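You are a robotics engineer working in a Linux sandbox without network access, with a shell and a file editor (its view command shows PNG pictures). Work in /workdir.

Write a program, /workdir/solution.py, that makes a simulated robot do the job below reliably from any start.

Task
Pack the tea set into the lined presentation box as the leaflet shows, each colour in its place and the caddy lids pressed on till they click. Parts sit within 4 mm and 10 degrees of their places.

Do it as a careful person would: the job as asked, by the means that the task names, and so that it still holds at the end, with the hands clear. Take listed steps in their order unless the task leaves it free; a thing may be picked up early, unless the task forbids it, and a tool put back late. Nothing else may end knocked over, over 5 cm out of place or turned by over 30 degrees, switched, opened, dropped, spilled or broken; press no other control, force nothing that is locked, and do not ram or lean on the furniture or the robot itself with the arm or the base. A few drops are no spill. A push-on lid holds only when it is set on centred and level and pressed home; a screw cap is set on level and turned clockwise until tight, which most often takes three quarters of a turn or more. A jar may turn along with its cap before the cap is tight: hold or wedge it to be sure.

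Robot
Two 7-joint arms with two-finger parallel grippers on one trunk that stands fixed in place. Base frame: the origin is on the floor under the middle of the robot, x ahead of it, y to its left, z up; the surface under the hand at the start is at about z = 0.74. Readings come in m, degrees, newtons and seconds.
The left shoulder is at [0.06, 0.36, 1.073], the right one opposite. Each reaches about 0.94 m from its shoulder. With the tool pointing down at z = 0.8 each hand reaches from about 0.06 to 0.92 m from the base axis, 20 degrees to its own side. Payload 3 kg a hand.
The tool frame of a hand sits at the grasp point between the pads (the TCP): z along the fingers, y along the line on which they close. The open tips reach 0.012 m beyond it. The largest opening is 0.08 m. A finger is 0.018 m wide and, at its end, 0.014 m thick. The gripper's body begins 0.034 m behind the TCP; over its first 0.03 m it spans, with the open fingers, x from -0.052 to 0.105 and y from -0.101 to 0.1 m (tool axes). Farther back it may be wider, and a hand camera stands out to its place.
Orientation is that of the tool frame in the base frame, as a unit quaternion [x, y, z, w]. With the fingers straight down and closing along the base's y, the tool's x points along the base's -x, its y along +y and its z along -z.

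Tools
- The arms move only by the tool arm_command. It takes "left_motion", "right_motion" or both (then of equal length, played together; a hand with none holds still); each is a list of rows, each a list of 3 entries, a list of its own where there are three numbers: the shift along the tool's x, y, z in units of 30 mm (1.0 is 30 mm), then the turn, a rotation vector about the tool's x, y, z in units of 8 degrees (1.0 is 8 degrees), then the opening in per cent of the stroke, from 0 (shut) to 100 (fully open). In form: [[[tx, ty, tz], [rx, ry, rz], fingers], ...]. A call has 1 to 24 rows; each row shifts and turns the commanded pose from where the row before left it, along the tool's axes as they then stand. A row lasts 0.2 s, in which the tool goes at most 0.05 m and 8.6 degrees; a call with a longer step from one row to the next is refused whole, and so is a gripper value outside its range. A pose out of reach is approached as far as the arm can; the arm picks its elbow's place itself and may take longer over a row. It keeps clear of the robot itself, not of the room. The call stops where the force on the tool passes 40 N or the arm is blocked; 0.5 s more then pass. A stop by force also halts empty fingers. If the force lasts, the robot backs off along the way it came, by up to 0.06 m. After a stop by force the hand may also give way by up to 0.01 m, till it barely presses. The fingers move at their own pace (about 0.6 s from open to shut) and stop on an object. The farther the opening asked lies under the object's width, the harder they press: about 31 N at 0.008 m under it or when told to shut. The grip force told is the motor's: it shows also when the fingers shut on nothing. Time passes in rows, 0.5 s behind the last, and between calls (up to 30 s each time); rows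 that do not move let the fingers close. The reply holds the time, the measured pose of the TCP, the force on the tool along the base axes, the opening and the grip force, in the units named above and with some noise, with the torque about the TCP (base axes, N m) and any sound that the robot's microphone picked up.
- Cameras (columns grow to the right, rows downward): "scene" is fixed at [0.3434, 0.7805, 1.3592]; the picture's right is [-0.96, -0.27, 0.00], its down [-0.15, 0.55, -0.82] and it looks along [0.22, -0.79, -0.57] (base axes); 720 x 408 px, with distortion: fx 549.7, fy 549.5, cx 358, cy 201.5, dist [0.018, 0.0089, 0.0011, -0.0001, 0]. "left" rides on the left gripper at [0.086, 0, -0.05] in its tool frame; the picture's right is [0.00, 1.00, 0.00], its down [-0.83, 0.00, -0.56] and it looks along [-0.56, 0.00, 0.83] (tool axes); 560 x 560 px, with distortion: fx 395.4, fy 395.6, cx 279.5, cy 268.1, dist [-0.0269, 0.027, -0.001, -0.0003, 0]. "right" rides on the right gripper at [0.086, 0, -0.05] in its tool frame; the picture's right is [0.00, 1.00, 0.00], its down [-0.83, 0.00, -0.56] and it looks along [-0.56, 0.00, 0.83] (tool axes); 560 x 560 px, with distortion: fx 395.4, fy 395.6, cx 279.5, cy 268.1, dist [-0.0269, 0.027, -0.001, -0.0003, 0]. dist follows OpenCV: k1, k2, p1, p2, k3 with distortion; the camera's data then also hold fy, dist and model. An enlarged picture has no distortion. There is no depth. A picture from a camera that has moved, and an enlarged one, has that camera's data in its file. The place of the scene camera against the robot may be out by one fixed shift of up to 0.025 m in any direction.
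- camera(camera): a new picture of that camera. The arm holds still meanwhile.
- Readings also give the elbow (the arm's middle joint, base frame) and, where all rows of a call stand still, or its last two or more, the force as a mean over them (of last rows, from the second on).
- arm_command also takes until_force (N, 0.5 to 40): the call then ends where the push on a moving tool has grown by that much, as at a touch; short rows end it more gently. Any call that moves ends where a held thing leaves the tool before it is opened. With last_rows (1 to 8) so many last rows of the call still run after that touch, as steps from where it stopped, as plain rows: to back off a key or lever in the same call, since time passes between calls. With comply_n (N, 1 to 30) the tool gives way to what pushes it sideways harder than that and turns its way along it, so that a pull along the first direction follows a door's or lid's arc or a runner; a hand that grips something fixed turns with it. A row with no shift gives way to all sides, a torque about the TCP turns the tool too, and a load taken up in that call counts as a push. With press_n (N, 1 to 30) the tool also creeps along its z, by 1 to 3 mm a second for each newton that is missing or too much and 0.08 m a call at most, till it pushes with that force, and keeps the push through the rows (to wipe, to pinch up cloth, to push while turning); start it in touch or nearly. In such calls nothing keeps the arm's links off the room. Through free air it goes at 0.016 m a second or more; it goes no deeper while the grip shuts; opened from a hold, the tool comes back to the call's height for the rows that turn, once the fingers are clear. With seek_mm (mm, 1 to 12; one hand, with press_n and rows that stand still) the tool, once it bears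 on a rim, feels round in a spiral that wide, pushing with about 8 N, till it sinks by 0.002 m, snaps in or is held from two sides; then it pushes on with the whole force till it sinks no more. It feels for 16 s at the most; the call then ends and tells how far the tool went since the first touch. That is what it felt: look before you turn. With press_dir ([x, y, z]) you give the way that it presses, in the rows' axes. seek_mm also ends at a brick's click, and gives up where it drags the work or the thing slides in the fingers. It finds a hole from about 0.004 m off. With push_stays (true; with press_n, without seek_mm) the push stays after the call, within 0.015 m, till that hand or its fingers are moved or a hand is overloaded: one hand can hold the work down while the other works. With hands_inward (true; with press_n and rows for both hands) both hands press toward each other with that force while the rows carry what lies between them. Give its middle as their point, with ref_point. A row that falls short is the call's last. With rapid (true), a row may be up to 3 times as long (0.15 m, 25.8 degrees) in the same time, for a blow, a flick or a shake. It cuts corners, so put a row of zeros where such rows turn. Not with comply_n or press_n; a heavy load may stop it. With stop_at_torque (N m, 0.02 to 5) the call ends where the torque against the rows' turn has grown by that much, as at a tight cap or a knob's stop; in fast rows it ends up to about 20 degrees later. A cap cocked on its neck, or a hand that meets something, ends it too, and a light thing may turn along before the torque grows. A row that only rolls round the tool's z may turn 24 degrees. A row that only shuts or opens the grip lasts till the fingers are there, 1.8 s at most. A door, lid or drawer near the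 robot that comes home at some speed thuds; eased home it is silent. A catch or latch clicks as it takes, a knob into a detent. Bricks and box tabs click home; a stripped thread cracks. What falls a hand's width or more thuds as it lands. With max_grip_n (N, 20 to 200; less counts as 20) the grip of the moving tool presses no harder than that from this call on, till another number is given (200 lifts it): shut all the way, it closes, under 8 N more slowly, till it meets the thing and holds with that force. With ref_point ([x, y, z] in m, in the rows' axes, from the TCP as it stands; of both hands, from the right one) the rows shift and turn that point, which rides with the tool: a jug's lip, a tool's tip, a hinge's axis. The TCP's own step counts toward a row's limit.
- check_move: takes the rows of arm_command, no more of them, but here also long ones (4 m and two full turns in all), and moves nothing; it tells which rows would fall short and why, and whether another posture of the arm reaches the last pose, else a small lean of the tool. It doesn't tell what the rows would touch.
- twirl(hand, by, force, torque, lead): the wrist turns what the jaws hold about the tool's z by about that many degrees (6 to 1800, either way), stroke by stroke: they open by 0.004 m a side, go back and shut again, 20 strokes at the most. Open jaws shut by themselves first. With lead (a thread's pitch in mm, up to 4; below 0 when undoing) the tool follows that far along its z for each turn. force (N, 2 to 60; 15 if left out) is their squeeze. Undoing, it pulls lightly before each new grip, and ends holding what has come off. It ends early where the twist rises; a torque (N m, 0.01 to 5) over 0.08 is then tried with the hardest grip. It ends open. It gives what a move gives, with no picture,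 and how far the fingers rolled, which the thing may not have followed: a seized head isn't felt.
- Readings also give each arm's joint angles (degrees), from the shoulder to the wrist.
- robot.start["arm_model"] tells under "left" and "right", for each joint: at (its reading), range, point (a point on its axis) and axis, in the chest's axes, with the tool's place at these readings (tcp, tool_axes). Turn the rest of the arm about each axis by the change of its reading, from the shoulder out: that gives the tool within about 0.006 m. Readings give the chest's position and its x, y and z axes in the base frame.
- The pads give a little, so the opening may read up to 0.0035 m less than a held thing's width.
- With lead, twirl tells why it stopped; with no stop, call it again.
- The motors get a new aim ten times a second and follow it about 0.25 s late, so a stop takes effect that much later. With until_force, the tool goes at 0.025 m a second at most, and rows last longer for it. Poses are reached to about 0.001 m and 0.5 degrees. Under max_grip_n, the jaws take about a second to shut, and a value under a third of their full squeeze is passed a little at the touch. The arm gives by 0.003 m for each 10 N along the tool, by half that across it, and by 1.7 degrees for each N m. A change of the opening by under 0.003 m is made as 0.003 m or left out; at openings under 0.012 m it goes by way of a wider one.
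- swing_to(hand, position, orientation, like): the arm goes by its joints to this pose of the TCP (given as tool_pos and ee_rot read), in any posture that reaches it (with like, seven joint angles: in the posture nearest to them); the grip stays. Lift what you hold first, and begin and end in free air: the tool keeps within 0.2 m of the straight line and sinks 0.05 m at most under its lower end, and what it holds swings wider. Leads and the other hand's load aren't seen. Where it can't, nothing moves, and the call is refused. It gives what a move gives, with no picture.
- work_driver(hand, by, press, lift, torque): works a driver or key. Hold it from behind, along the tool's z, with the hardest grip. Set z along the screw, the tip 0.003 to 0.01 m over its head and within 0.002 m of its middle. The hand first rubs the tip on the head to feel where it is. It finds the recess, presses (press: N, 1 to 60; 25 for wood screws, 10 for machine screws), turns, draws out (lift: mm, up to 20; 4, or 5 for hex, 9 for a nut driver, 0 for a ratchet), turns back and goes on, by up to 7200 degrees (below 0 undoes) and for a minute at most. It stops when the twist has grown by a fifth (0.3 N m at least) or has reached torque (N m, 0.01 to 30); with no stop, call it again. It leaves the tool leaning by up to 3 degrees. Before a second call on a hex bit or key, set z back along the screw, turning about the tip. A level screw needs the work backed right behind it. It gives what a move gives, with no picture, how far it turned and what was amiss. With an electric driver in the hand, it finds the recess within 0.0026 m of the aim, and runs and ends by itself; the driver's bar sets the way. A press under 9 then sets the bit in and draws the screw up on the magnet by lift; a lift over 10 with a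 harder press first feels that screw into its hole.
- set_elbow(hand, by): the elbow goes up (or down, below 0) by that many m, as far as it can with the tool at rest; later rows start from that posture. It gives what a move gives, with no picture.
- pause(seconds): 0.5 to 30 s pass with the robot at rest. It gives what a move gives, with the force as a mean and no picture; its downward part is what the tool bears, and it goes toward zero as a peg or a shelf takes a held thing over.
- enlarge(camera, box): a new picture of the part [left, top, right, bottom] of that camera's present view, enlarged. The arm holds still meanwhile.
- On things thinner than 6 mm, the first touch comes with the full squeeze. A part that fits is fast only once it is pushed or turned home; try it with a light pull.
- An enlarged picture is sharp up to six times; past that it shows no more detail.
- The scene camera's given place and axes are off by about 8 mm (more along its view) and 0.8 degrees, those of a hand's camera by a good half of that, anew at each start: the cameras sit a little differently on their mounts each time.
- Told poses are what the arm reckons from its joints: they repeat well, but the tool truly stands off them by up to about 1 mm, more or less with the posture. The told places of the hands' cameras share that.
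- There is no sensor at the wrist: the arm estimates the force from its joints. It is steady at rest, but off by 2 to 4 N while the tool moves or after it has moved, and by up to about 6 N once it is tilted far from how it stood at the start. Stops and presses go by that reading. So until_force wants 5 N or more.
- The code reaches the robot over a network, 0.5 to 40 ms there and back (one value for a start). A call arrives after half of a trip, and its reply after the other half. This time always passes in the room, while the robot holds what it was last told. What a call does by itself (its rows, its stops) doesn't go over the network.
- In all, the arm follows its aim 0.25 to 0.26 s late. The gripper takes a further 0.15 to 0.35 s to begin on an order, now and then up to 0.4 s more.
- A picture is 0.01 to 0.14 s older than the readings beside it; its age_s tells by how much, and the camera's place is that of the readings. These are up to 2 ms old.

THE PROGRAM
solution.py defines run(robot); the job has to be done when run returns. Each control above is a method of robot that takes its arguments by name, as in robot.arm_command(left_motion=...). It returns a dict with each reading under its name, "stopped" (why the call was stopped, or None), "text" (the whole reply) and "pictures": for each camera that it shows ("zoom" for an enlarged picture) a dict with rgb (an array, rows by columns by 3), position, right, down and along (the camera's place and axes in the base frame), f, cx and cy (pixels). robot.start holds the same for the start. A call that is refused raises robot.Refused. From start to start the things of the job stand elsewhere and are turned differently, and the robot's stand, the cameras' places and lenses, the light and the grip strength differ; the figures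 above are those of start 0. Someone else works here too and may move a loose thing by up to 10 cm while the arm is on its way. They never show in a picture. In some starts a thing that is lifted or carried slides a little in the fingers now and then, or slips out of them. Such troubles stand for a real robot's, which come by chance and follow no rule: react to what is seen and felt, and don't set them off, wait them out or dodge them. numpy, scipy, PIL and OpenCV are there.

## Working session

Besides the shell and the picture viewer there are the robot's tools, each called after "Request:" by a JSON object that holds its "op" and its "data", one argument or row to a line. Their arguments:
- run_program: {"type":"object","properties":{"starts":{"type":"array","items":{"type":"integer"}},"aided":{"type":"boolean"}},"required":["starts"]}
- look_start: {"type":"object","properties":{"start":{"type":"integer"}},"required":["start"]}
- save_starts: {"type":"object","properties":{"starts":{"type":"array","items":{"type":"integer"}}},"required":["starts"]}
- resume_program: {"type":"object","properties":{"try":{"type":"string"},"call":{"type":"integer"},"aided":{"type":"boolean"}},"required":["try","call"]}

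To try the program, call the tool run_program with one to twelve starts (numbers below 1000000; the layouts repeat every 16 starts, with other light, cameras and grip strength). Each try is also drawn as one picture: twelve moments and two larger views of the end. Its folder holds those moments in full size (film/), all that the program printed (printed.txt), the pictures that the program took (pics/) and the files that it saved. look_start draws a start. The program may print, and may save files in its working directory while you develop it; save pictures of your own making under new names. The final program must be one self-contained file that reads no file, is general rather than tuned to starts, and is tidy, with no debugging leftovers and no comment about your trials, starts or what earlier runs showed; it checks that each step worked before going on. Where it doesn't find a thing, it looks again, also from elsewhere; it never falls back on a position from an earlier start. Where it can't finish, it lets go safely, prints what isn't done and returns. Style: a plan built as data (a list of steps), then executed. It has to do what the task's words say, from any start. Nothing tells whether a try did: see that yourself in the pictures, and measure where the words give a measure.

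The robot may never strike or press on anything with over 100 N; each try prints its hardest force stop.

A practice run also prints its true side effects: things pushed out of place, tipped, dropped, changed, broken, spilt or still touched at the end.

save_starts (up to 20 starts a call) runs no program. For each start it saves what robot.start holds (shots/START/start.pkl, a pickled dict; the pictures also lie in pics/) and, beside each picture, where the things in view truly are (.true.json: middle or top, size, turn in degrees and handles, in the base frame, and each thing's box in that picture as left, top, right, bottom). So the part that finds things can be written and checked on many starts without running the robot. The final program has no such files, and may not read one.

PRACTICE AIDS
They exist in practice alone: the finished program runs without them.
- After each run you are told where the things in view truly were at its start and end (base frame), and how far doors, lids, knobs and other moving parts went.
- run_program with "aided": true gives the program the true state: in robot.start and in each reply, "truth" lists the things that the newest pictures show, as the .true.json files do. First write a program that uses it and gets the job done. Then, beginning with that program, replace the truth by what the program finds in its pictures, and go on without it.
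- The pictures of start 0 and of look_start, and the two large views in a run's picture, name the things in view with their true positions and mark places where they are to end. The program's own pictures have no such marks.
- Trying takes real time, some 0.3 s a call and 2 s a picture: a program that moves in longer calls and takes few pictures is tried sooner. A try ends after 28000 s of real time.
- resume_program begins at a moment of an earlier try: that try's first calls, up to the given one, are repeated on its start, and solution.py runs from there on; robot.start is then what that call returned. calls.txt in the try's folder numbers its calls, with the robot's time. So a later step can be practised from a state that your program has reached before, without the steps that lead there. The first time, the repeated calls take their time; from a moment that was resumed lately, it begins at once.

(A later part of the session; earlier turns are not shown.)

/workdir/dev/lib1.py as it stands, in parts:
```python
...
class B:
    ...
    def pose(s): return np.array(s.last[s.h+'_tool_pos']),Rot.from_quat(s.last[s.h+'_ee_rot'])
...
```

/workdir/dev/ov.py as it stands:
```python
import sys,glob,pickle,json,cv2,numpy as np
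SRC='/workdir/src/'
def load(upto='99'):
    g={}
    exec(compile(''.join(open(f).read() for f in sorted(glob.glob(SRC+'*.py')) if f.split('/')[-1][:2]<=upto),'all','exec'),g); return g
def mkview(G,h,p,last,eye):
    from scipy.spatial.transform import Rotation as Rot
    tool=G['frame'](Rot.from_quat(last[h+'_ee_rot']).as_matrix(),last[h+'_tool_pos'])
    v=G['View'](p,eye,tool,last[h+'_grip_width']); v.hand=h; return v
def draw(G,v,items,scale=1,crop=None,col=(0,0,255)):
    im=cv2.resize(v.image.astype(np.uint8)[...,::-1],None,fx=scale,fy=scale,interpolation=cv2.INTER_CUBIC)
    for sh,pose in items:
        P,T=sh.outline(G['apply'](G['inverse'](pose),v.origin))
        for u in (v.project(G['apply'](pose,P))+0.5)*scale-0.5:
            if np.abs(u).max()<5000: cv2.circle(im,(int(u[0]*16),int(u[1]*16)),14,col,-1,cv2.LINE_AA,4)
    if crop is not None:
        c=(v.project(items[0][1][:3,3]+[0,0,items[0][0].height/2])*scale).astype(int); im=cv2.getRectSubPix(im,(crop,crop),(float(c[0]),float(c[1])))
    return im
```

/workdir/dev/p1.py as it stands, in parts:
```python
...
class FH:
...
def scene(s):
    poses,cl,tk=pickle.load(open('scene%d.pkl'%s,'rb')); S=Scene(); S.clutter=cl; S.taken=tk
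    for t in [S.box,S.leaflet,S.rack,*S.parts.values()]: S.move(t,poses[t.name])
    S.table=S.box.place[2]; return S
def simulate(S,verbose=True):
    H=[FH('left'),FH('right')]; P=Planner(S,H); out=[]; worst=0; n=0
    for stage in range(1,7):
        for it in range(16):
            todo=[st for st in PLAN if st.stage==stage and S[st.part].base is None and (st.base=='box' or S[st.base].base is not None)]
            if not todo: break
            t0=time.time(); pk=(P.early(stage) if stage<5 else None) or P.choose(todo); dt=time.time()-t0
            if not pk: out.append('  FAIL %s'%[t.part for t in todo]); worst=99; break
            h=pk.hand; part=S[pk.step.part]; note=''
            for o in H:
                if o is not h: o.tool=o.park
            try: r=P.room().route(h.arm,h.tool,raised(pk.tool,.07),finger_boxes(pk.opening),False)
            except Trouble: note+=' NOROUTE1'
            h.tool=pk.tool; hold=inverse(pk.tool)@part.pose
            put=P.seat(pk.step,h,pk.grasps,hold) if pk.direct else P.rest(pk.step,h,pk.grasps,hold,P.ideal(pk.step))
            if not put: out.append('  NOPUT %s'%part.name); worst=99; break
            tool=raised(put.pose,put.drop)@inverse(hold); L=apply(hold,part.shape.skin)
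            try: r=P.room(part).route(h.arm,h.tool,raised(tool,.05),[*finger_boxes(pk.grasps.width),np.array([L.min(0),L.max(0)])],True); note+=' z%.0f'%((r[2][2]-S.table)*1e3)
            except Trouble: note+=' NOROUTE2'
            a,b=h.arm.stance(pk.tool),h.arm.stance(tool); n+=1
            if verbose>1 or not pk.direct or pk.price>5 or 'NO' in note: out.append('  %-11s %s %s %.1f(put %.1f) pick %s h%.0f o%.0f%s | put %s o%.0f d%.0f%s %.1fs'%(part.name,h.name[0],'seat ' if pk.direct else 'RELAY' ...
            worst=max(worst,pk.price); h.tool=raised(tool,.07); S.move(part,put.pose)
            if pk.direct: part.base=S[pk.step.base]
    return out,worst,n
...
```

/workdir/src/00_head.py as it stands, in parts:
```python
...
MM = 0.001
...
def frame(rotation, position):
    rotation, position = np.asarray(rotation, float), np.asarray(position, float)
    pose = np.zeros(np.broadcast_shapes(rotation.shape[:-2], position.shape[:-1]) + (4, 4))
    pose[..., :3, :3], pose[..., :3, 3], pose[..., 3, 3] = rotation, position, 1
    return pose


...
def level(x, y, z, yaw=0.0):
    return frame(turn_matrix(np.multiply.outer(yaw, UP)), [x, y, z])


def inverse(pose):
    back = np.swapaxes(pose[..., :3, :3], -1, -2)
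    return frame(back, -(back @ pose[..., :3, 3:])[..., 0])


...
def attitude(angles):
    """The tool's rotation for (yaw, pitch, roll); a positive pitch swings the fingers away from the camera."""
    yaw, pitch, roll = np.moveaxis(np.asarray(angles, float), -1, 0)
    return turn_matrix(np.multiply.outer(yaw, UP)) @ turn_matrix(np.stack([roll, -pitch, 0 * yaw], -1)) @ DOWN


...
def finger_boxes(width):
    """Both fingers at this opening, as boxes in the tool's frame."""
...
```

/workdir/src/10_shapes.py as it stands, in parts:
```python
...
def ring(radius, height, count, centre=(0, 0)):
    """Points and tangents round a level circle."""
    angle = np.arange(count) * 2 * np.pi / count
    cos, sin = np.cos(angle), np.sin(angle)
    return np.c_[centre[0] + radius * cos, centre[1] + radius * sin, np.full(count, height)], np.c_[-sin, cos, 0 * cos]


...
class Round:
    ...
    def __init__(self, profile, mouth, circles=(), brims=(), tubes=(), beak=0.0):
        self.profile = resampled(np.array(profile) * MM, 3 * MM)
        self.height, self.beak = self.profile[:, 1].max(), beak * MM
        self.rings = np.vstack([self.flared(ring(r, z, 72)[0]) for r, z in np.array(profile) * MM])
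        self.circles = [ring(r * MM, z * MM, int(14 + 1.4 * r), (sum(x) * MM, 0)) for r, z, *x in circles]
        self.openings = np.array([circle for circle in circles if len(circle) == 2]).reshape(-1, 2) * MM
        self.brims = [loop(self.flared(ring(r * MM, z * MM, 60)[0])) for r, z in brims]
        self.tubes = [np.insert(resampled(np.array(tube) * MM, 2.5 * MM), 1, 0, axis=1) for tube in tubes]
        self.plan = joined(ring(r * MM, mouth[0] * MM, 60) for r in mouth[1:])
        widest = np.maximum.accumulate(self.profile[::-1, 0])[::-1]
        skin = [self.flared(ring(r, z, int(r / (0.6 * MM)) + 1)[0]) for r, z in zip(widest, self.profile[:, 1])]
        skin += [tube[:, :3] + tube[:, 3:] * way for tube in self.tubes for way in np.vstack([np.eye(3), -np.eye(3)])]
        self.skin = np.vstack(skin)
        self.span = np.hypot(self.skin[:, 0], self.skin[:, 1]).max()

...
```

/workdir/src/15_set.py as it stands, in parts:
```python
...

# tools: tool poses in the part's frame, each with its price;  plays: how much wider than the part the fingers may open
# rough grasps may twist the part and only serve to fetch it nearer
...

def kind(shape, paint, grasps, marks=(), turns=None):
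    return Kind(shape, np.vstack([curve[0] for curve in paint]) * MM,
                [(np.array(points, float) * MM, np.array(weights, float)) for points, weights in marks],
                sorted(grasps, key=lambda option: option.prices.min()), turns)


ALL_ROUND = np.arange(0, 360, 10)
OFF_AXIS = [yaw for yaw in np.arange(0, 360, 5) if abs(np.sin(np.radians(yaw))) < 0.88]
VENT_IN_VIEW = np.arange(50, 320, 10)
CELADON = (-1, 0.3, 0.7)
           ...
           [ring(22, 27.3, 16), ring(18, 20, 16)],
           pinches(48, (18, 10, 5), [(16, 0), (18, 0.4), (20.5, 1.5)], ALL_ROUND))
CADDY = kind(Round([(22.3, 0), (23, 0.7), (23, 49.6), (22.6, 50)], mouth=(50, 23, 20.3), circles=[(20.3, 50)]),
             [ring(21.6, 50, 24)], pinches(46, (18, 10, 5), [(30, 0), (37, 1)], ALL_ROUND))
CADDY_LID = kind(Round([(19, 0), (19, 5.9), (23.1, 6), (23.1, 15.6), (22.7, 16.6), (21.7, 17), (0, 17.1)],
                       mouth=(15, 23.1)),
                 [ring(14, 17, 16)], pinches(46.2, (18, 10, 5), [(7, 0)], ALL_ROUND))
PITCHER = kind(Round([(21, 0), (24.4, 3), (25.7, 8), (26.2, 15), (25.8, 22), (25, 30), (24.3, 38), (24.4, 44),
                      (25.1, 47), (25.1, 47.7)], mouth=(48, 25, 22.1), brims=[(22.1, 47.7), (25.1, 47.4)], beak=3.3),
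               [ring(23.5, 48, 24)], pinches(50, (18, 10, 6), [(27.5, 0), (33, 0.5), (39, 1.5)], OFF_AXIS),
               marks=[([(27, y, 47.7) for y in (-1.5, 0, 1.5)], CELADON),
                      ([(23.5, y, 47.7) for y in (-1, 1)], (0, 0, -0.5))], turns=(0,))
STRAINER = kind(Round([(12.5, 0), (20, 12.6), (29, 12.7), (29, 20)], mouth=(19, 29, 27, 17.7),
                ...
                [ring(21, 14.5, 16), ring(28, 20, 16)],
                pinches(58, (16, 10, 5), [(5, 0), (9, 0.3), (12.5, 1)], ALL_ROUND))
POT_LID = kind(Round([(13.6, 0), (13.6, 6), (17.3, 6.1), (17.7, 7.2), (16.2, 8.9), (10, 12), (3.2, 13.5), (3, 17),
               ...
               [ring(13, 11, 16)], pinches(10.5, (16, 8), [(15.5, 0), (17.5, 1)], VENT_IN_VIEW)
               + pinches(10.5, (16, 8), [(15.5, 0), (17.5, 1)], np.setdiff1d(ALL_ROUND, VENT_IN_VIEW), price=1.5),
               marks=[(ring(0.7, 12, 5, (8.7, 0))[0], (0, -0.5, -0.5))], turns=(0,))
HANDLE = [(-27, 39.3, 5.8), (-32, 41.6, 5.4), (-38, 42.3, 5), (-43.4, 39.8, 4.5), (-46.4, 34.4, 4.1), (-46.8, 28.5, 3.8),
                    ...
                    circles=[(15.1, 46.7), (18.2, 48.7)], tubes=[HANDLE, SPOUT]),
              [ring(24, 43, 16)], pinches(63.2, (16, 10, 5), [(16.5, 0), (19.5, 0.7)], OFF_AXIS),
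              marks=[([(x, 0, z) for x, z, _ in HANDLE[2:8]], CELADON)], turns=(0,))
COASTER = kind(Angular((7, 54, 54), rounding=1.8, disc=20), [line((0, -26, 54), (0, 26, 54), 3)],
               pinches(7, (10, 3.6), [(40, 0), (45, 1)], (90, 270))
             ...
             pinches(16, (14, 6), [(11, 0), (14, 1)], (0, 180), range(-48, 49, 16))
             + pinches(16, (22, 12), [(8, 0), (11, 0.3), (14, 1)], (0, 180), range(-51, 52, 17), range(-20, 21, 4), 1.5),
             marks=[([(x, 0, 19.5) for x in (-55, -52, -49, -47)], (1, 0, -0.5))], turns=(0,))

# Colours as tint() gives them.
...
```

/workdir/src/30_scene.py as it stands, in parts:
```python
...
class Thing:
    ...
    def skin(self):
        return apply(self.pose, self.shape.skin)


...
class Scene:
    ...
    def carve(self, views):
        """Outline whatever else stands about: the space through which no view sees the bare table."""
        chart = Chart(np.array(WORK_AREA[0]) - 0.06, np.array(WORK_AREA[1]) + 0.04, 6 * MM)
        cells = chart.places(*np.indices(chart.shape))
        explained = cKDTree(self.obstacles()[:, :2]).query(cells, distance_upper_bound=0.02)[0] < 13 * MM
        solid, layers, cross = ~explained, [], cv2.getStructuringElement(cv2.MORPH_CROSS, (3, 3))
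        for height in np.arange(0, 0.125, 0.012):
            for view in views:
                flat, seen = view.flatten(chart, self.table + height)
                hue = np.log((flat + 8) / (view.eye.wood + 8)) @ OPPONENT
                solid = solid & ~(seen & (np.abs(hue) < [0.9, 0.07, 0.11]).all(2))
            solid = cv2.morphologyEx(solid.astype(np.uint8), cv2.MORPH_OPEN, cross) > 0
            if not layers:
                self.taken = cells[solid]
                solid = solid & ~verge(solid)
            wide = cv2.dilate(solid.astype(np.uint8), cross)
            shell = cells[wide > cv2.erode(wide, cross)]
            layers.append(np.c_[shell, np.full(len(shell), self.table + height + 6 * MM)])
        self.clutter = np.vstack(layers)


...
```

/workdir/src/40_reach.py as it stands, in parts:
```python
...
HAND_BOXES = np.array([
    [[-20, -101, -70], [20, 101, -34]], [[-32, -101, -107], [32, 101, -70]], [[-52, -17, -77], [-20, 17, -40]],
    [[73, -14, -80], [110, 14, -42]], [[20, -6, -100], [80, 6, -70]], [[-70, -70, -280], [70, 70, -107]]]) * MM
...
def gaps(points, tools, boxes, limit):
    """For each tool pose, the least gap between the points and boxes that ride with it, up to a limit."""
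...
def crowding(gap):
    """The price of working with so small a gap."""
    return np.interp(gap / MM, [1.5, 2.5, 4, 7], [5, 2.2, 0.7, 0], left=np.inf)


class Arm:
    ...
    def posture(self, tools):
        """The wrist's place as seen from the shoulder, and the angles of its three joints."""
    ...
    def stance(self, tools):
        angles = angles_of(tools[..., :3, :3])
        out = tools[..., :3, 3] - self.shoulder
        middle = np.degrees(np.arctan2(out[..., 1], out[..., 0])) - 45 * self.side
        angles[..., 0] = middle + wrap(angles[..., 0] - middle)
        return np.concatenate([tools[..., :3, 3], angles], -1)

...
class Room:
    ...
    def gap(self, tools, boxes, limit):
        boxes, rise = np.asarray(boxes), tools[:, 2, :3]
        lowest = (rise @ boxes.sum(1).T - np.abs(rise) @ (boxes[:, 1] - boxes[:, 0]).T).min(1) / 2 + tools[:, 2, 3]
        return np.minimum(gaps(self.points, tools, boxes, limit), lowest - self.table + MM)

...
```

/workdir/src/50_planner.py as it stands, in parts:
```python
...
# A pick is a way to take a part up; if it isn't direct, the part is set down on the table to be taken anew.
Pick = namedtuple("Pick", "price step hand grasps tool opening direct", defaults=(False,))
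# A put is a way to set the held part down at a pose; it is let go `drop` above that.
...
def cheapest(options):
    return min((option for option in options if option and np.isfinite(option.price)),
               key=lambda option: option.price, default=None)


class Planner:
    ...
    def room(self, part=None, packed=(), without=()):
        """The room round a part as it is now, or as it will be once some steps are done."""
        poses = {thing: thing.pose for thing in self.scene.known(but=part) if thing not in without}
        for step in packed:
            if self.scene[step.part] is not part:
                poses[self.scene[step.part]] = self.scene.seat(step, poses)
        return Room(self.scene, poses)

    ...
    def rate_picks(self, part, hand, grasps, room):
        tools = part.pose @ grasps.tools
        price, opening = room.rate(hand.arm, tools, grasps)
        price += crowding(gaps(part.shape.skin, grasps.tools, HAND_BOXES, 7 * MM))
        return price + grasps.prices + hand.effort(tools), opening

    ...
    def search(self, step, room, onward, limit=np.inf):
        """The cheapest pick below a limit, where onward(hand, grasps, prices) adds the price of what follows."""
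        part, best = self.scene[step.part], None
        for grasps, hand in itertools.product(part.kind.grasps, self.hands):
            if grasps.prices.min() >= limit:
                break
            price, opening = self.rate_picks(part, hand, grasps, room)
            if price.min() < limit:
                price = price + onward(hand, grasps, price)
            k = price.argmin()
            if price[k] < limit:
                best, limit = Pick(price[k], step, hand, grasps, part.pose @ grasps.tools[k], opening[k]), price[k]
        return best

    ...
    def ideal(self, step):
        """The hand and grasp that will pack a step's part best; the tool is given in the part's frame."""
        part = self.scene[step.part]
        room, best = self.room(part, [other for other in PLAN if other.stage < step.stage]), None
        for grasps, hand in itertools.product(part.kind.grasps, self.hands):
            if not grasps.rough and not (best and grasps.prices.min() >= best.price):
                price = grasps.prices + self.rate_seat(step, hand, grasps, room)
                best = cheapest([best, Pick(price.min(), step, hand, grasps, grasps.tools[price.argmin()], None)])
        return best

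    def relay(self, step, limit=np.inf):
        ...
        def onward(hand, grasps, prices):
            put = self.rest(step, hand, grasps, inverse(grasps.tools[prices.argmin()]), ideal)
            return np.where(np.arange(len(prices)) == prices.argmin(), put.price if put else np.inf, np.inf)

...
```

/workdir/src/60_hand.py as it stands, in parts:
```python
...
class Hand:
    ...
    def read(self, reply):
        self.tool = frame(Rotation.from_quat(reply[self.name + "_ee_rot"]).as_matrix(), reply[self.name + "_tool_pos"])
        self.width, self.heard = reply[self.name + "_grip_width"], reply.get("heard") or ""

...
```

View /workdir/dev/a.png

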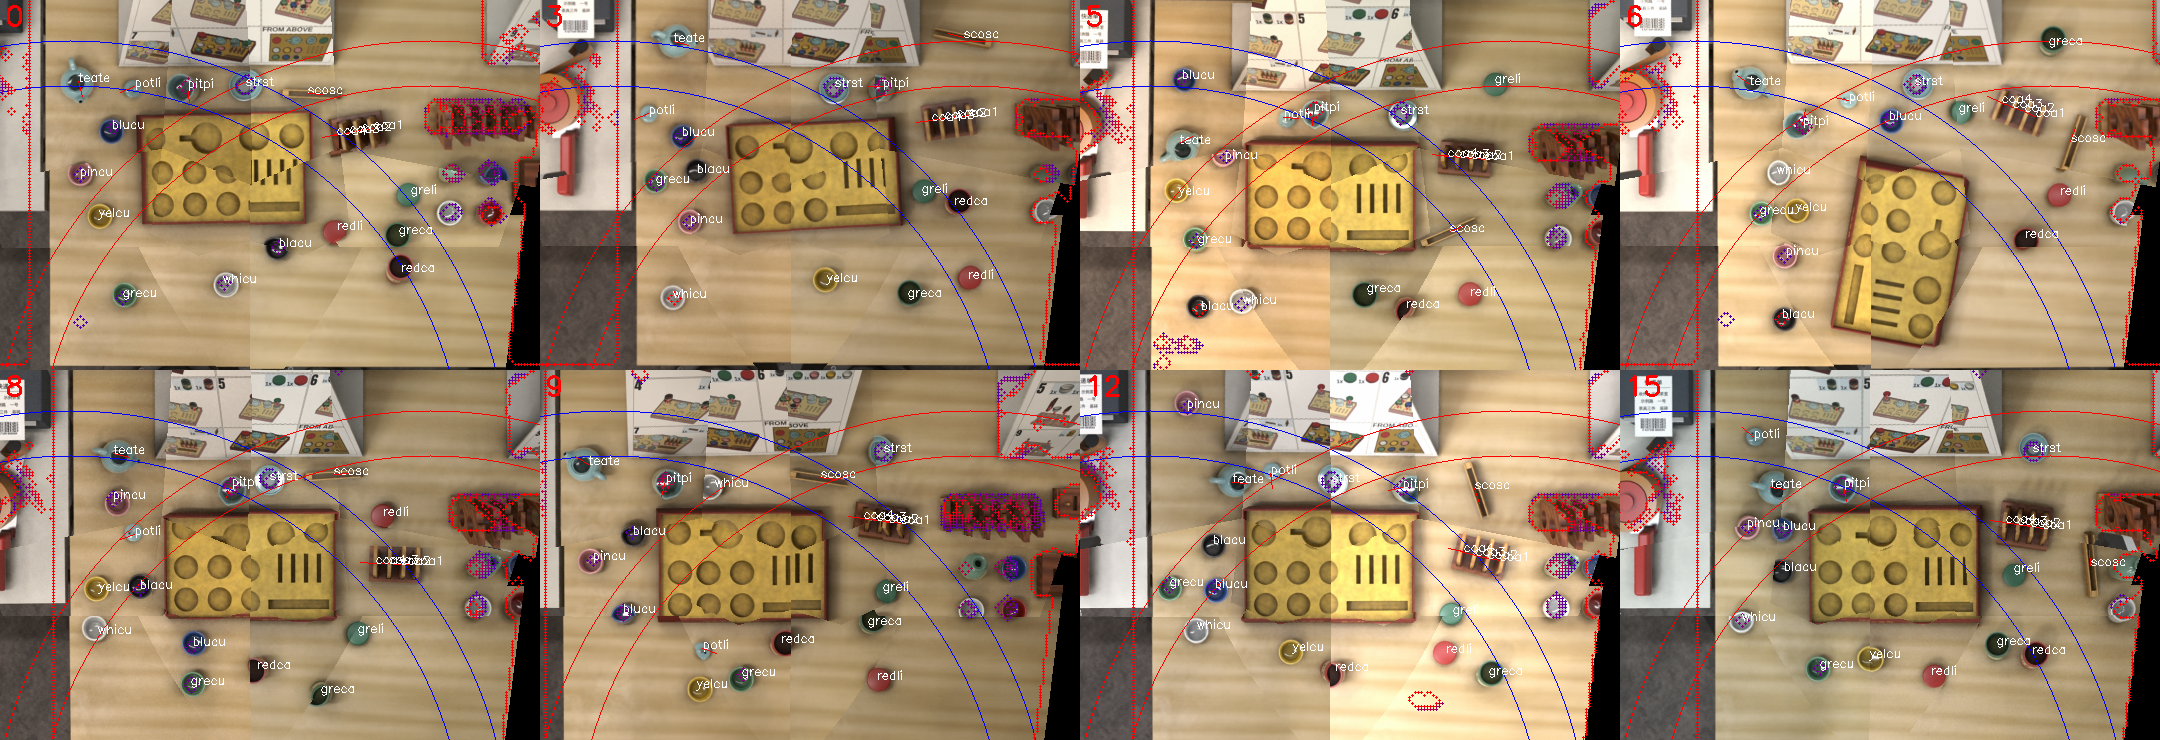

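```bash
cd /workdir
python3 - <<'E'
def sub(f,*pairs):
    s=open('src/'+f).read()
    for a,b in zip(pairs[::2],pairs[1::2]):
        assert s.count(a)==1,(f,a,s.count(a)); s=s.replace(a,b)
    open('src/'+f,'w').write(s)
def between(f,a,b,new):
    s=open('src/'+f).read(); i=s.index(a); j=s.index(b,i) if b else len(s); open('src/'+f,'w').write(s[:i]+new+s[j:])
open('dev/ed.py','w').write('''def sub(f,*pairs):
    f='/workdir/src/'+f; s=open(f).read()
    for a,b in zip(pairs[::2],pairs[1::2]):
        assert s.count(a)==1,(f,a,s.count(a)); s=s.replace(a,b)
    open(f,'w').write(s)
def between(f,a,b,new):
    f='/workdir/src/'+f; s=open(f).read(); i=s.index(a); j=s.index(b,i) if b else len(s); open(f,'w').write(s[:i]+new+s[j:])
''')
sub('10_shapes.py','''        self.skin = np.vstack(skin)
''','''        self.skin = np.vstack(skin + [ring(0.4 * widest[-1], self.height, 6)[0]])
''')
between('15_set.py','# tools: tool poses','def kind(','''# tools: tool poses in the part's frame, each with its price;  holds: the part's pose in the tool's frame once gripped
# plays: how much wider than the part the fingers may open;  rough grasps only serve to fetch a part nearer
Grasps = namedtuple("Grasps", "prices tools holds width plays rough")

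PITCHES = (0, 7, -7, 14, -14, 21, -21, -27, -33, -38)


def pinches(width, plays, lows, yaws, spots=(0,), rolls=(0,), price=0.0, pitches=PITCHES, short=0, skew=0):
    """Grasps across a width at spots along the part's x, with the pads reaching down to each (height, price).

    The tool may stop short of the spot, and may close at a skew, which swings the part round between the pads.
    """
    x, yaw, roll = np.array(list(itertools.product(spots, yaws, rolls)), float).T

    def tools(low, pitch, heading):
        rotation = attitude(np.c_[heading, np.full(len(x), pitch), roll])
        height = low + np.abs(rotation[:, 2]) @ [9, -width / 2, 12]
        return frame(rotation, (np.c_[x, 0 * x, height] + level(0, 0, 0, heading)[:, :3, 0] * short) * MM)

    return [Grasps(price + low_price + abs(pitch) / 12 + np.abs(x) / 30 + np.abs(roll) / 8 + abs(skew) / 10,
                   tools(low, pitch, yaw + skew), inverse(tools(low, pitch, yaw)), width * MM,
                   (np.array(plays) + 0.7 * abs(skew)) * MM, bool(short or any(rolls)))
            for (low, low_price), pitch in itertools.product(lows, pitches)]


def stretches(width, plays, low, yaws, short=11, **more):
    """Grasps with the very tips of the fingers and the hand laid far over, for parts at the end of the arm's reach."""
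    return pinches(width, plays, [(low, 0)], yaws, price=3, pitches=(-27, -33, -39, -45, -50), short=short, **more)


''')
sub('15_set.py',
'''[(16, 0), (18, 0.4), (20.5, 1.5)], ALL_ROUND))''','''[(16, 0), (18, 0.4), (20.5, 1.5)], ALL_ROUND) + stretches(48, (18, 10), 13, ANY_YAW))''',
'''[ring(21.6, 50, 24)], pinches(46, (18, 10, 5), [(30, 0), (37, 1)], ALL_ROUND))''','''[ring(21.6, 50, 24)],
             pinches(46, (18, 10, 5), [(30, 0), (37, 1)], ALL_ROUND) + stretches(46, (18, 10), 29, ANY_YAW))''',
'''[ring(14, 17, 16)], pinches(46.2, (18, 10, 5), [(7, 0)], ALL_ROUND))''','''[ring(14, 17, 16)],
                 pinches(46.2, (18, 10, 5), [(7, 0)], ALL_ROUND) + stretches(46.2, (18, 10), 4, ANY_YAW, short=9))''',
'''[ring(23.5, 48, 24)], pinches(50, (18, 10, 6), [(27.5, 0), (33, 0.5), (39, 1.5)], OFF_AXIS),''','''[ring(23.5, 48, 24)],
               pinches(50, (18, 10, 6), [(27.5, 0), (33, 0.5), (39, 1.5)], off_axis(28))
               + stretches(50, (22,), 22, ANY_YAW),''',
'''(12.5, 1)], ALL_ROUND))''','''(12.5, 1)], ALL_ROUND) + stretches(58, (16, 10), 5, ANY_YAW))''',
'''np.setdiff1d(ALL_ROUND, VENT_IN_VIEW), price=1.5),''','''np.setdiff1d(ALL_ROUND, VENT_IN_VIEW), price=1.5)
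               + stretches(10.5, (16, 8), 15, ANY_YAW, short=5),''',
'''[ring(24, 43, 16)], pinches(63.2, (16, 10, 5), [(16.5, 0), (19.5, 0.7)], OFF_AXIS),''','''[ring(24, 43, 16)],
              pinches(63.2, (16, 10, 5), [(16.5, 0), (19.5, 0.7)], off_axis(28))
              + stretches(63.2, (16.8,), 12, off_axis(24)),''',
'''range(-20, 21, 4), 1.5),''','''range(-20, 21, 4), 1.5)
             + [grasps for skew in range(-45, 46, 15) for grasps in stretches(
                 16, (16, 10), 4, (0, 180), spots=range(-48, 49, 16), rolls=range(-16, 17, 8), skew=skew)],''',
'''OFF_AXIS = [yaw for yaw in np.arange(0, 360, 5) if abs(np.sin(np.radians(yaw))) < 0.88]
''','''ANY_YAW = np.arange(0, 360, 4)
''',
'''def kind(shape''','''def off_axis(angle):
    """The tool's yaws at which the fingers close at least this far from a handle or spout."""
    return ANY_YAW[np.abs(ANY_YAW % 180 - 90) >= angle]


def kind(shape''')
sub('50_planner.py',
'"price step hand grasps tool opening direct"','"price step hand grasps tool hold opening direct"',
'''        price += crowding(gaps(part.shape.skin, grasps.tools, HAND_BOXES, 7 * MM))
''','''        price += crowding(gaps(part.shape.skin, inverse(grasps.holds), HAND_BOXES, 7 * MM))
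        if grasps.rough and np.isfinite(price).any():
            bulk = [[part.shape.skin.min(0), part.shape.skin.max(0)]]
            price += 4 * (gaps(room.points, tools @ grasps.holds, bulk, MM) < 0)
''',
'''                best, limit = Pick(price[k], step, hand, grasps, part.pose @ grasps.tools[k], opening[k]), price[k]
''','''                limit = price[k]
                best = Pick(limit, step, hand, grasps, part.pose @ grasps.tools[k], grasps.holds[k], opening[k])
''',
'''                best = cheapest([best, Pick(price.min(), step, hand, grasps, grasps.tools[price.argmin()], None)])
''','''                k = price.argmin()
                best = cheapest([best, Pick(price[k], step, hand, grasps, grasps.tools[k], grasps.holds[k], None)])
''',
'inverse(grasps.tools[prices.argmin()]), ideal)','grasps.holds[prices.argmin()], ideal)')
sub('30_scene.py',
'''                solid = solid & ~(seen & (np.abs(hue) < [0.9, 0.07, 0.11]).all(2))
''','''                glare = (flat[..., 0] > 235) & (flat[..., 2] < flat[..., 0] - 25) & (flat[..., 1] > 190)
                solid = solid & ~(seen & (glare | (np.abs(hue) < [0.9, 0.07, 0.11]).all(2)))
''')
E
sed -i 's/hold=inverse(pk.tool)@part.pose/hold=pk.hold/' dev/p1.py
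cd dev; export OMP_NUM_THREADS=1 OPENBLAS_NUM_THREADS=1; (python3 t9.py 0 1 2 3 4 5 6 7 > o1.txt 2>&1; python3 p1.py 1 0 1 2 3 4 5 6 7 > o1.txt 2>&1 ) & python3 t9.py 8 9 10 11 12 13 14 15 > o2.txt 2>&1; python3 p1.py 1 8 9 10 11 12 13 14 15 > o2.txt 2>&1; wait; cat o1.txt o2.txt
```

```text
layout 0 moves 22 worst 11.8 21s
  strainer    l RELAY 11.8(put 0.9) pick [-180  -27    0] h27 o16 | put [390 -60 -80] o12 d0 z131 0.3s
  red caddy   r RELAY 4.3(put 0.5) pick [0 0 0] h42 o18 | put [405 -60   0] o12 d0 z102 0.8s
  coaster 2   r seat  5.9(put 1.8) pick [-80   0   0] h50 o16 | put [679 -33  91] o2 d0 z150 2.6s
  coaster 3   r seat  5.7(put 1.8) pick [-80   0   0] h50 o16 | put [679 -58  91] o2 d0 z150 2.3s
  scoop       r RELAY 11.0(put 0.6) pick [-92 -33   0] h26 o14 | put [482 -52  10] o12 d0 z178 2.2s
layout 1 moves 19 worst 10.0 20s
  teapot      l seat  10.0(put 3.0) pick [-177  -14    0] h33 o16 | put [756  73 -42] o6 d0 z148 1.6s
  coaster 2   r seat  6.1(put 1.3) pick [-102    0    0] h50 o16 | put [683 -42  90] o6 d0 z150 2.7s
  coaster 1   r seat  6.2(put 1.6) pick [168 -14   0] h54 o10 | put [683 -17 180] o2 d0 z166 2.3s
  coaster 3   r seat  6.6(put 0.6) pick [ 78 -21   0] h52 o16 | put [683 -67  90] o6 d0 z155 1.8s
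  scoop       r seat  7.4(put 2.5) pick [94 14  0] h25 o14 | put [ 613 -100   90] o6 d5 z152 1.2s
layout 2 moves 20 worst 15.3 8s
  strainer    r RELAY 11.6(put 0.8) pick [200 -21   0] h27 o5 | put [450 -45  70] o12 d0 z126 0.6s
  teapot      l seat  15.3(put 3.1) pick [-222  -33    0] h34 o16 | put [744  78  54] o6 d0 NOROUTE1 NOROUTE2 1.0s
  scoop       r seat  5.9(put 2.4) pick [-102  -21    0] h25 o14 | put [602   0  90] o6 d5 z164 0.6s
  coaster 2   r seat  5.2(put 1.2) pick [-83   0   0] h50 o16 | put [672 -37  90] o6 d0 z150 0.3s
  coaster 3   r seat  5.5(put 1.5) pick [97  0  0] h50 o16 | put [672 -62  90] o2 d0 z150 0.4s
  coaster 1   r seat  8.8(put 1.6) pick [7 0 0] h52 o10 | put [672 -12   0] o2 d0 z152 0.2s
layout 3 moves 16 worst 99.0 15s
  FAIL ['teapot']
  coaster 2   r seat  5.7(put 1.7) pick [-82   0   0] h50 o16 | put [ 666 -135   93] o6 d0 z150 1.3s
  coaster 3   r seat  5.5(put 1.5) pick [98  0  0] h50 o16 | put [ 668 -160   93] o2 d0 z150 1.4s
  coaster 1   r seat  7.5(put 1.6) pick [8 0 0] h52 o10 | put [ 665 -110    3] o2 d0 z152 1.1s
  FAIL ['scoop']
layout 4 moves 22 worst 16.1 16s
  strainer    r RELAY 10.0(put 0.8) pick [180 -27   0] h24 o16 | put [450 -60  60] o12 d0 z127 0.5s
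  pitcher     l RELAY 6.6(put 1.4) pick [-12  14   0] h41 o18 | put [ 375   15 -230] o12 d0 z134 1.1s
  pot lid     l seat  16.1(put 4.1) pick [-187  -33    0] h30 o16 | put [ 744   78 -180] o12 d0 z147 1.1s
  red caddy   r RELAY 4.1(put 0.3) pick [0 0 0] h42 o18 | put [465 -90   0] o12 d0 z102 0.8s
  coaster 2   r seat  5.6(put 1.2) pick [93  0  0] h50 o16 | put [672 -37  90] o6 d0 z150 1.6s
  coaster 3   r seat  5.7(put 1.5) pick [93  0  0] h50 o16 | put [672 -62  90] o2 d0 z150 1.4s
  scoop       r seat  9.8(put 4.2) pick [86 21  0] h25 o14 | put [602 -96  90] o6 d5 z164 1.0s
layout 5 moves 19 worst 5.7 4s
  coaster 2   r seat  5.3(put 1.1) pick [85  0  0] h50 o16 | put [622 -86  90] o6 d0 z150 0.3s
  coaster 1   r seat  5.3(put 1.9) pick [175 -14   0] h54 o10 | put [622 -61   0] o2 d0 z166 0.1s
  coaster 3   r seat  5.7(put 1.5) pick [86  0  0] h50 o16 | put [ 622 -111   90] o2 d0 z150 0.1s
layout 6 moves 19 worst 6.0 4s
  green caddy r seat  5.4(put 0.9) pick [180 -27   0] h52 o18 | put [ 377 -100   30] o12 d0 z170 0.2s
  coaster 2   r seat  6.0(put 1.9) pick [68  0  0] h50 o16 | put [433 -37 -10] o2 d0 z150 0.3s
  coaster 3   r seat  5.7(put 1.9) pick [67  0  0] h50 o16 | put [408 -32 -10] o2 d0 z150 0.1s
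layout 7 moves 20 worst 13.3 35s
  red lid     r seat  5.1(put 0.5) pick [100   0   0] h19 o18 | put [696  30 100] o12 d0 z189 2.7s
  coaster 2   r seat  5.4(put 1.5) pick [-81   0   0] h50 o16 | put [ 626 -189   90] o6 d0 z150 3.0s
  coaster 3   r seat  5.4(put 1.4) pick [9 0 0] h52 o4 | put [ 626 -214    0] o2 d0 z152 3.5s
  scoop       r RELAY 13.3(put 0.9) pick [ 90   0 -16] h23 o12 rough | put [324  15   0] o12 d0 z128 2.8s
layout 8 moves 20 worst 16.2 36s
  coaster 1   r seat  5.5(put 0.3) pick [-2  0  0] h52 o4 | put [623 -61   0] o12 d0 z152 3.2s
  coaster 2   r seat  5.4(put 1.2) pick [88  0  0] h50 o16 | put [623 -86  90] o6 d0 z150 3.3s
  coaster 3   r seat  5.8(put 1.8) pick [88  0  0] h50 o16 | put [ 623 -111   90] o2 d0 z150 2.6s
  scoop       r RELAY 16.2(put 0.9) pick [-101  -27    0] h19 o21 rough | put [430  20  20] o12 d0 z165 2.2s
layout 9 moves 19 worst 7.0 7s
  coaster 1   r seat  7.0(put 0.4) pick [172 -14   0] h54 o4 | put [622  37 180] o12 d0 z146 0.2s
  coaster 2   r seat  5.1(put 0.9) pick [82  0  0] h50 o16 | put [622  12  90] o6 d0 z150 0.2s
  coaster 3   r seat  5.5(put 1.5) pick [82  0  0] h50 o16 | put [622 -13  90] o2 d0 z150 0.2s
layout 10 moves 19 worst 9.5 4s
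  teapot      l seat  9.5(put 1.0) pick [-29  14   0] h30 o16 | put [694  29 -38] o6 d0 z125 0.5s
  coaster 2   r seat  5.7(put 1.5) pick [91  0  0] h50 o16 | put [622 -86  90] o6 d0 z150 0.1s
  coaster 3   r seat  5.5(put 1.4) pick [91  0  0] h50 o16 | put [ 622 -111   90] o2 d0 z150 0.2s
layout 11 moves 22 worst 10.4 24s
  teapot      l seat  5.1(put 3.4) pick [36 14  0] h30 o16 | put [ 745  -22 -126] o2 d0 z126 1.7s
  pitcher     l RELAY 6.5(put 0.7) pick [-203  -27    0] h42 o18 | put [450 -30  -8] o12 d0 z163 1.5s
  pot lid     l RELAY 5.7(put 0.7) pick [ 9 14  0] h29 o16 | put [ 465  -30 -190] o12 d0 z118 1.0s
  coaster 1   r seat  5.2(put 0.2) pick [2 0 0] h52 o4 | put [ 673 -112    0] o12 d0 z152 2.7s
  coaster 3   r seat  5.5(put 1.5) pick [92  0  0] h50 o16 | put [ 673 -162   90] o2 d0 z150 2.6s
  scoop       r RELAY 10.4(put 0.5) pick [-84 -27   0] h26 o14 | put [ 588 -360    0] o12 d0 z132 2.6s
layout 12 moves 18 worst 99.0 4s
  FAIL ['pink cup']
  coaster 1   r seat  6.9(put 1.6) pick [166   0   0] h52 o10 | put [622 -61 180] o2 d0 z152 0.2s
  coaster 3   r seat  6.0(put 1.8) pick [76  0  0] h50 o16 | put [ 622 -111   90] o2 d0 z150 0.1s
layout 13 moves 19 worst 5.5 6s
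  coaster 3   r seat  5.5(put 1.4) pick [96  0  0] h50 o16 | put [ 622 -112   90] o2 d0 z150 0.2s
layout 14 moves 20 worst 11.8 32s
  white cup   l seat  9.4(put 3.9) pick [-30  21   0] h32 o18 | put [ 612   86 -140] o2 d0 z179 0.2s
  coaster 2   r seat  5.4(put 1.4) pick [-92   0   0] h50 o16 | put [ 623 -129   92] o6 d0 z150 3.2s
  coaster 3   r seat  5.5(put 1.5) pick [88  0  0] h50 o16 | put [ 624 -154   92] o2 d0 z150 3.2s
  coaster 1   r seat  8.8(put 1.6) pick [178   0   0] h52 o10 | put [ 622 -104  182] o2 d0 z152 4.2s
  scoop       r RELAY 11.8(put 0.8) pick [100   0 -16] h23 o12 rough | put [ 544 -332  -50] o12 d0 z108 3.6s
layout 15 moves 19 worst 9.4 19s
  pot lid     l seat  6.0(put 0.7) pick [-30  14   0] h29 o16 | put [ 694  -22 -170] o12 d0 z138 1.4s
  coaster 1   r seat  5.9(put 0.6) pick [-9 14  0] h54 o4 | put [ 622 -112  180] o12 d0 z166 1.6s
  coaster 2   r seat  5.7(put 1.4) pick [81  0  0] h50 o16 | put [ 622 -137   90] o6 d0 z150 1.6s
  coaster 3   r seat  5.6(put 1.6) pick [82  0  0] h50 o16 | put [ 622 -162   90] o2 d0 z150 1.4s
  scoop       r seat  9.4(put 2.2) pick [186   0   0] h23 o14 | put [ 552 -148   90] o6 d5 z193 1.0s
```

```bash
cd /workdir/dev; export OMP_NUM_THREADS=1 OPENBLAS_NUM_THREADS=1; cat > q.py <<'E'
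from p1 import *
for lay,name,hn in ((3,'teapot','left'),(12,'pink cup','left'),(3,'scoop','right')):
    S=scene(lay); h=FH(hn); P=Planner(S,[h]); part=S[name]; room=P.room(part); rows=[]
    for g in part.kind.grasps:
        if not g.rough: continue
        T=part.pose@g.tools; w,sw,be,tw=h.arm.posture(T); sp=np.linalg.norm(w,axis=1); ok=sp<0.7215
        if not ok.any(): continue
        bg=room.gap(T[ok],HAND_BOXES,.01); own=gaps(part.shape.skin,inverse(g.holds)[ok],HAND_BOXES,.01); fg=room.gap(T[ok],finger_boxes(g.width+g.plays[0]),.01)
        for k,i in enumerate(np.nonzero(ok)[0]):
            if bg[k]>-.002 and own[k]>0: rows.append((sp[i],h.arm.stance(T[i]).round(3).tolist(),'swing %.0f bend %.0f twist %.0f body %.1f own %.1f fing %.1f play %.0f'%(sw[i],be[i],tw[i],bg[k]*1e3,own[k]*1e3,fg[k]*1e3,g.plays[0]*1e3)))
    print(lay,name,part.place,len(rows))
    for r in sorted(rows,key=lambda r:r[0])[:14]: print('  %.4f'%r[0],*r[1:])
E
python3 q.py
```

```text
3 teapot [0.93652631 0.23276899 0.74      ] 4
  0.7202 [0.928, 0.24, 0.767, -222.135, -45.0, 0.0] swing -33 bend 27 twist 97 body 10.0 own 10.0 fing 10.0 play 17
  0.7206 [0.928, 0.24, 0.767, -222.135, -39.0, 0.0] swing -18 bend 36 twist 115 body 10.0 own 10.0 fing 10.0 play 17
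  0.7210 [0.928, 0.24, 0.767, -222.135, -50.0, 0.0] swing -43 bend 23 twist 84 body 10.0 own 10.0 fing 10.0 play 17
  0.7213 [0.929, 0.241, 0.767, -226.135, -45.0, 0.0] swing -26 bend 34 twist 99 body 10.0 own 10.0 fing 10.0 play 17
12 pink cup [0.94426268 0.28720198 0.74      ] 14
  0.7140 [0.934, 0.292, 0.768, -204.0, -50.0, 0.0] swing -46 bend 6 twist 100 body 2.8 own 10.0 fing 10.0 play 18
  0.7148 [0.934, 0.292, 0.768, -204.0, -39.0, -0.0] swing -26 bend 19 twist 126 body -1.7 own 10.0 fing 10.0 play 18
  0.7155 [0.934, 0.292, 0.768, -204.0, -45.0, 0.0] swing -40 bend 12 twist 108 body 0.1 own 10.0 fing 10.0 play 18
  0.7166 [0.935, 0.292, 0.768, -208.0, -39.0, 0.0] swing -25 bend 23 twist 121 body 2.6 own 10.0 fing 10.0 play 18
  0.7176 [0.935, 0.292, 0.768, -208.0, -50.0, 0.0] swing -49 bend 10 twist 90 body 7.2 own 10.0 fing 10.0 play 18
  0.7184 [0.935, 0.293, 0.768, -212.0, -39.0, 0.0] swing -24 bend 27 twist 117 body 6.8 own 10.0 fing 10.0 play 18
  0.7191 [0.935, 0.292, 0.768, -208.0, -45.0, -0.0] swing -43 bend 15 twist 100 body 4.9 own 10.0 fing 10.0 play 18
  0.7193 [0.935, 0.293, 0.768, -212.0, -45.0, -0.0] swing -39 bend 19 twist 98 body 9.7 own 10.0 fing 10.0 play 18
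  0.7199 [0.935, 0.292, 0.768, -208.0, -33.0, -0.0] swing -11 bend 35 twist -222 body 0.5 own 10.0 fing 10.0 play 18
  0.7200 [0.935, 0.294, 0.768, -216.0, -45.0, -0.0] swing -35 bend 24 twist 98 body 10.0 own 10.0 fing 10.0 play 18
  0.7203 [0.935, 0.294, 0.768, -216.0, -39.0, 0.0] swing -21 bend 32 twist 115 body 10.0 own 10.0 fing 10.0 play 18
  0.7211 [0.936, 0.294, 0.768, -220.0, -45.0, 0.0] swing -29 bend 30 twist 99 body 10.0 own 10.0 fing 10.0 play 18
  0.7214 [0.935, 0.294, 0.768, -216.0, -50.0, -0.0] swing -46 bend 20 twist 84 body 10.0 own 10.0 fing 10.0 play 18
  0.7215 [0.936, 0.295, 0.768, -224.0, -50.0, 0.0] swing -29 bend 34 twist 92 body 10.0 own 10.0 fing 10.0 play 18
3 scoop [ 0.9459339  -0.34737202  0.74      ] 19
  0.7103 [0.927, -0.4, 0.756, 213.306, -27.0, 16.0] swing 5 bend 23 twist -223 body -1.3 own 10.0 fing -9.4 play 48
  0.7126 [0.93, -0.385, 0.756, 213.306, -27.0, 16.0] swing 4 bend 24 twist -220 body 1.0 own 10.0 fing -9.4 play 48
  0.7151 [0.93, -0.385, 0.758, 213.306, -33.0, 8.0] swing 17 bend 26 twist 120 body 0.0 own 10.0 fing -2.1 play 48
  0.7154 [0.933, -0.369, 0.756, 213.306, -27.0, 16.0] swing 2 bend 26 twist -217 body 0.5 own 10.0 fing -9.4 play 48
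  0.7161 [0.933, -0.369, 0.758, 213.306, -39.0, 8.0] swing 30 bend 19 twist 106 body -1.6 own 10.0 fing -2.0 play 48
  0.7170 [0.933, -0.369, 0.758, 213.306, -33.0, 8.0] swing 15 bend 27 twist 124 body 3.6 own 10.0 fing -2.1 play 48
  0.7184 [0.937, -0.353, 0.756, 213.306, -27.0, 16.0] swing 1 bend 29 twist -215 body 0.3 own 10.0 fing -9.4 play 48
  0.7184 [0.927, -0.4, 0.758, 213.306, -27.0, 8.0] swing 8 bend 35 twist 131 body 4.6 own 10.0 fing -2.3 play 48
  0.7191 [0.93, -0.385, 0.756, 123.306, -27.0, -16.0] swing -12 bend 34 twist -105 body 2.7 own 5.3 fing -9.4 play 48
  0.7191 [0.937, -0.353, 0.758, 213.306, -33.0, 8.0] swing 13 bend 29 twist 128 body 1.8 own 10.0 fing -2.1 play 48
  0.7192 [0.93, -0.385, 0.759, 213.306, -39.0, 0.0] swing 24 bend 31 twist 108 body 3.0 own 10.0 fing 5.0 play 48
  0.7203 [0.933, -0.369, 0.759, 213.306, -39.0, 0.0] swing 22 bend 33 twist 112 body 3.7 own 10.0 fing 5.0 play 48
  0.7204 [0.93, -0.385, 0.758, 213.306, -27.0, 8.0] swing 7 bend 38 twist 134 body 5.0 own 10.0 fing -2.3 play 48
  0.7206 [0.929, -0.403, 0.758, -131.694, -39.0, 8.0] swing 20 bend 38 twist 95 body 5.0 own 10.0 fing -1.3 play 37
```

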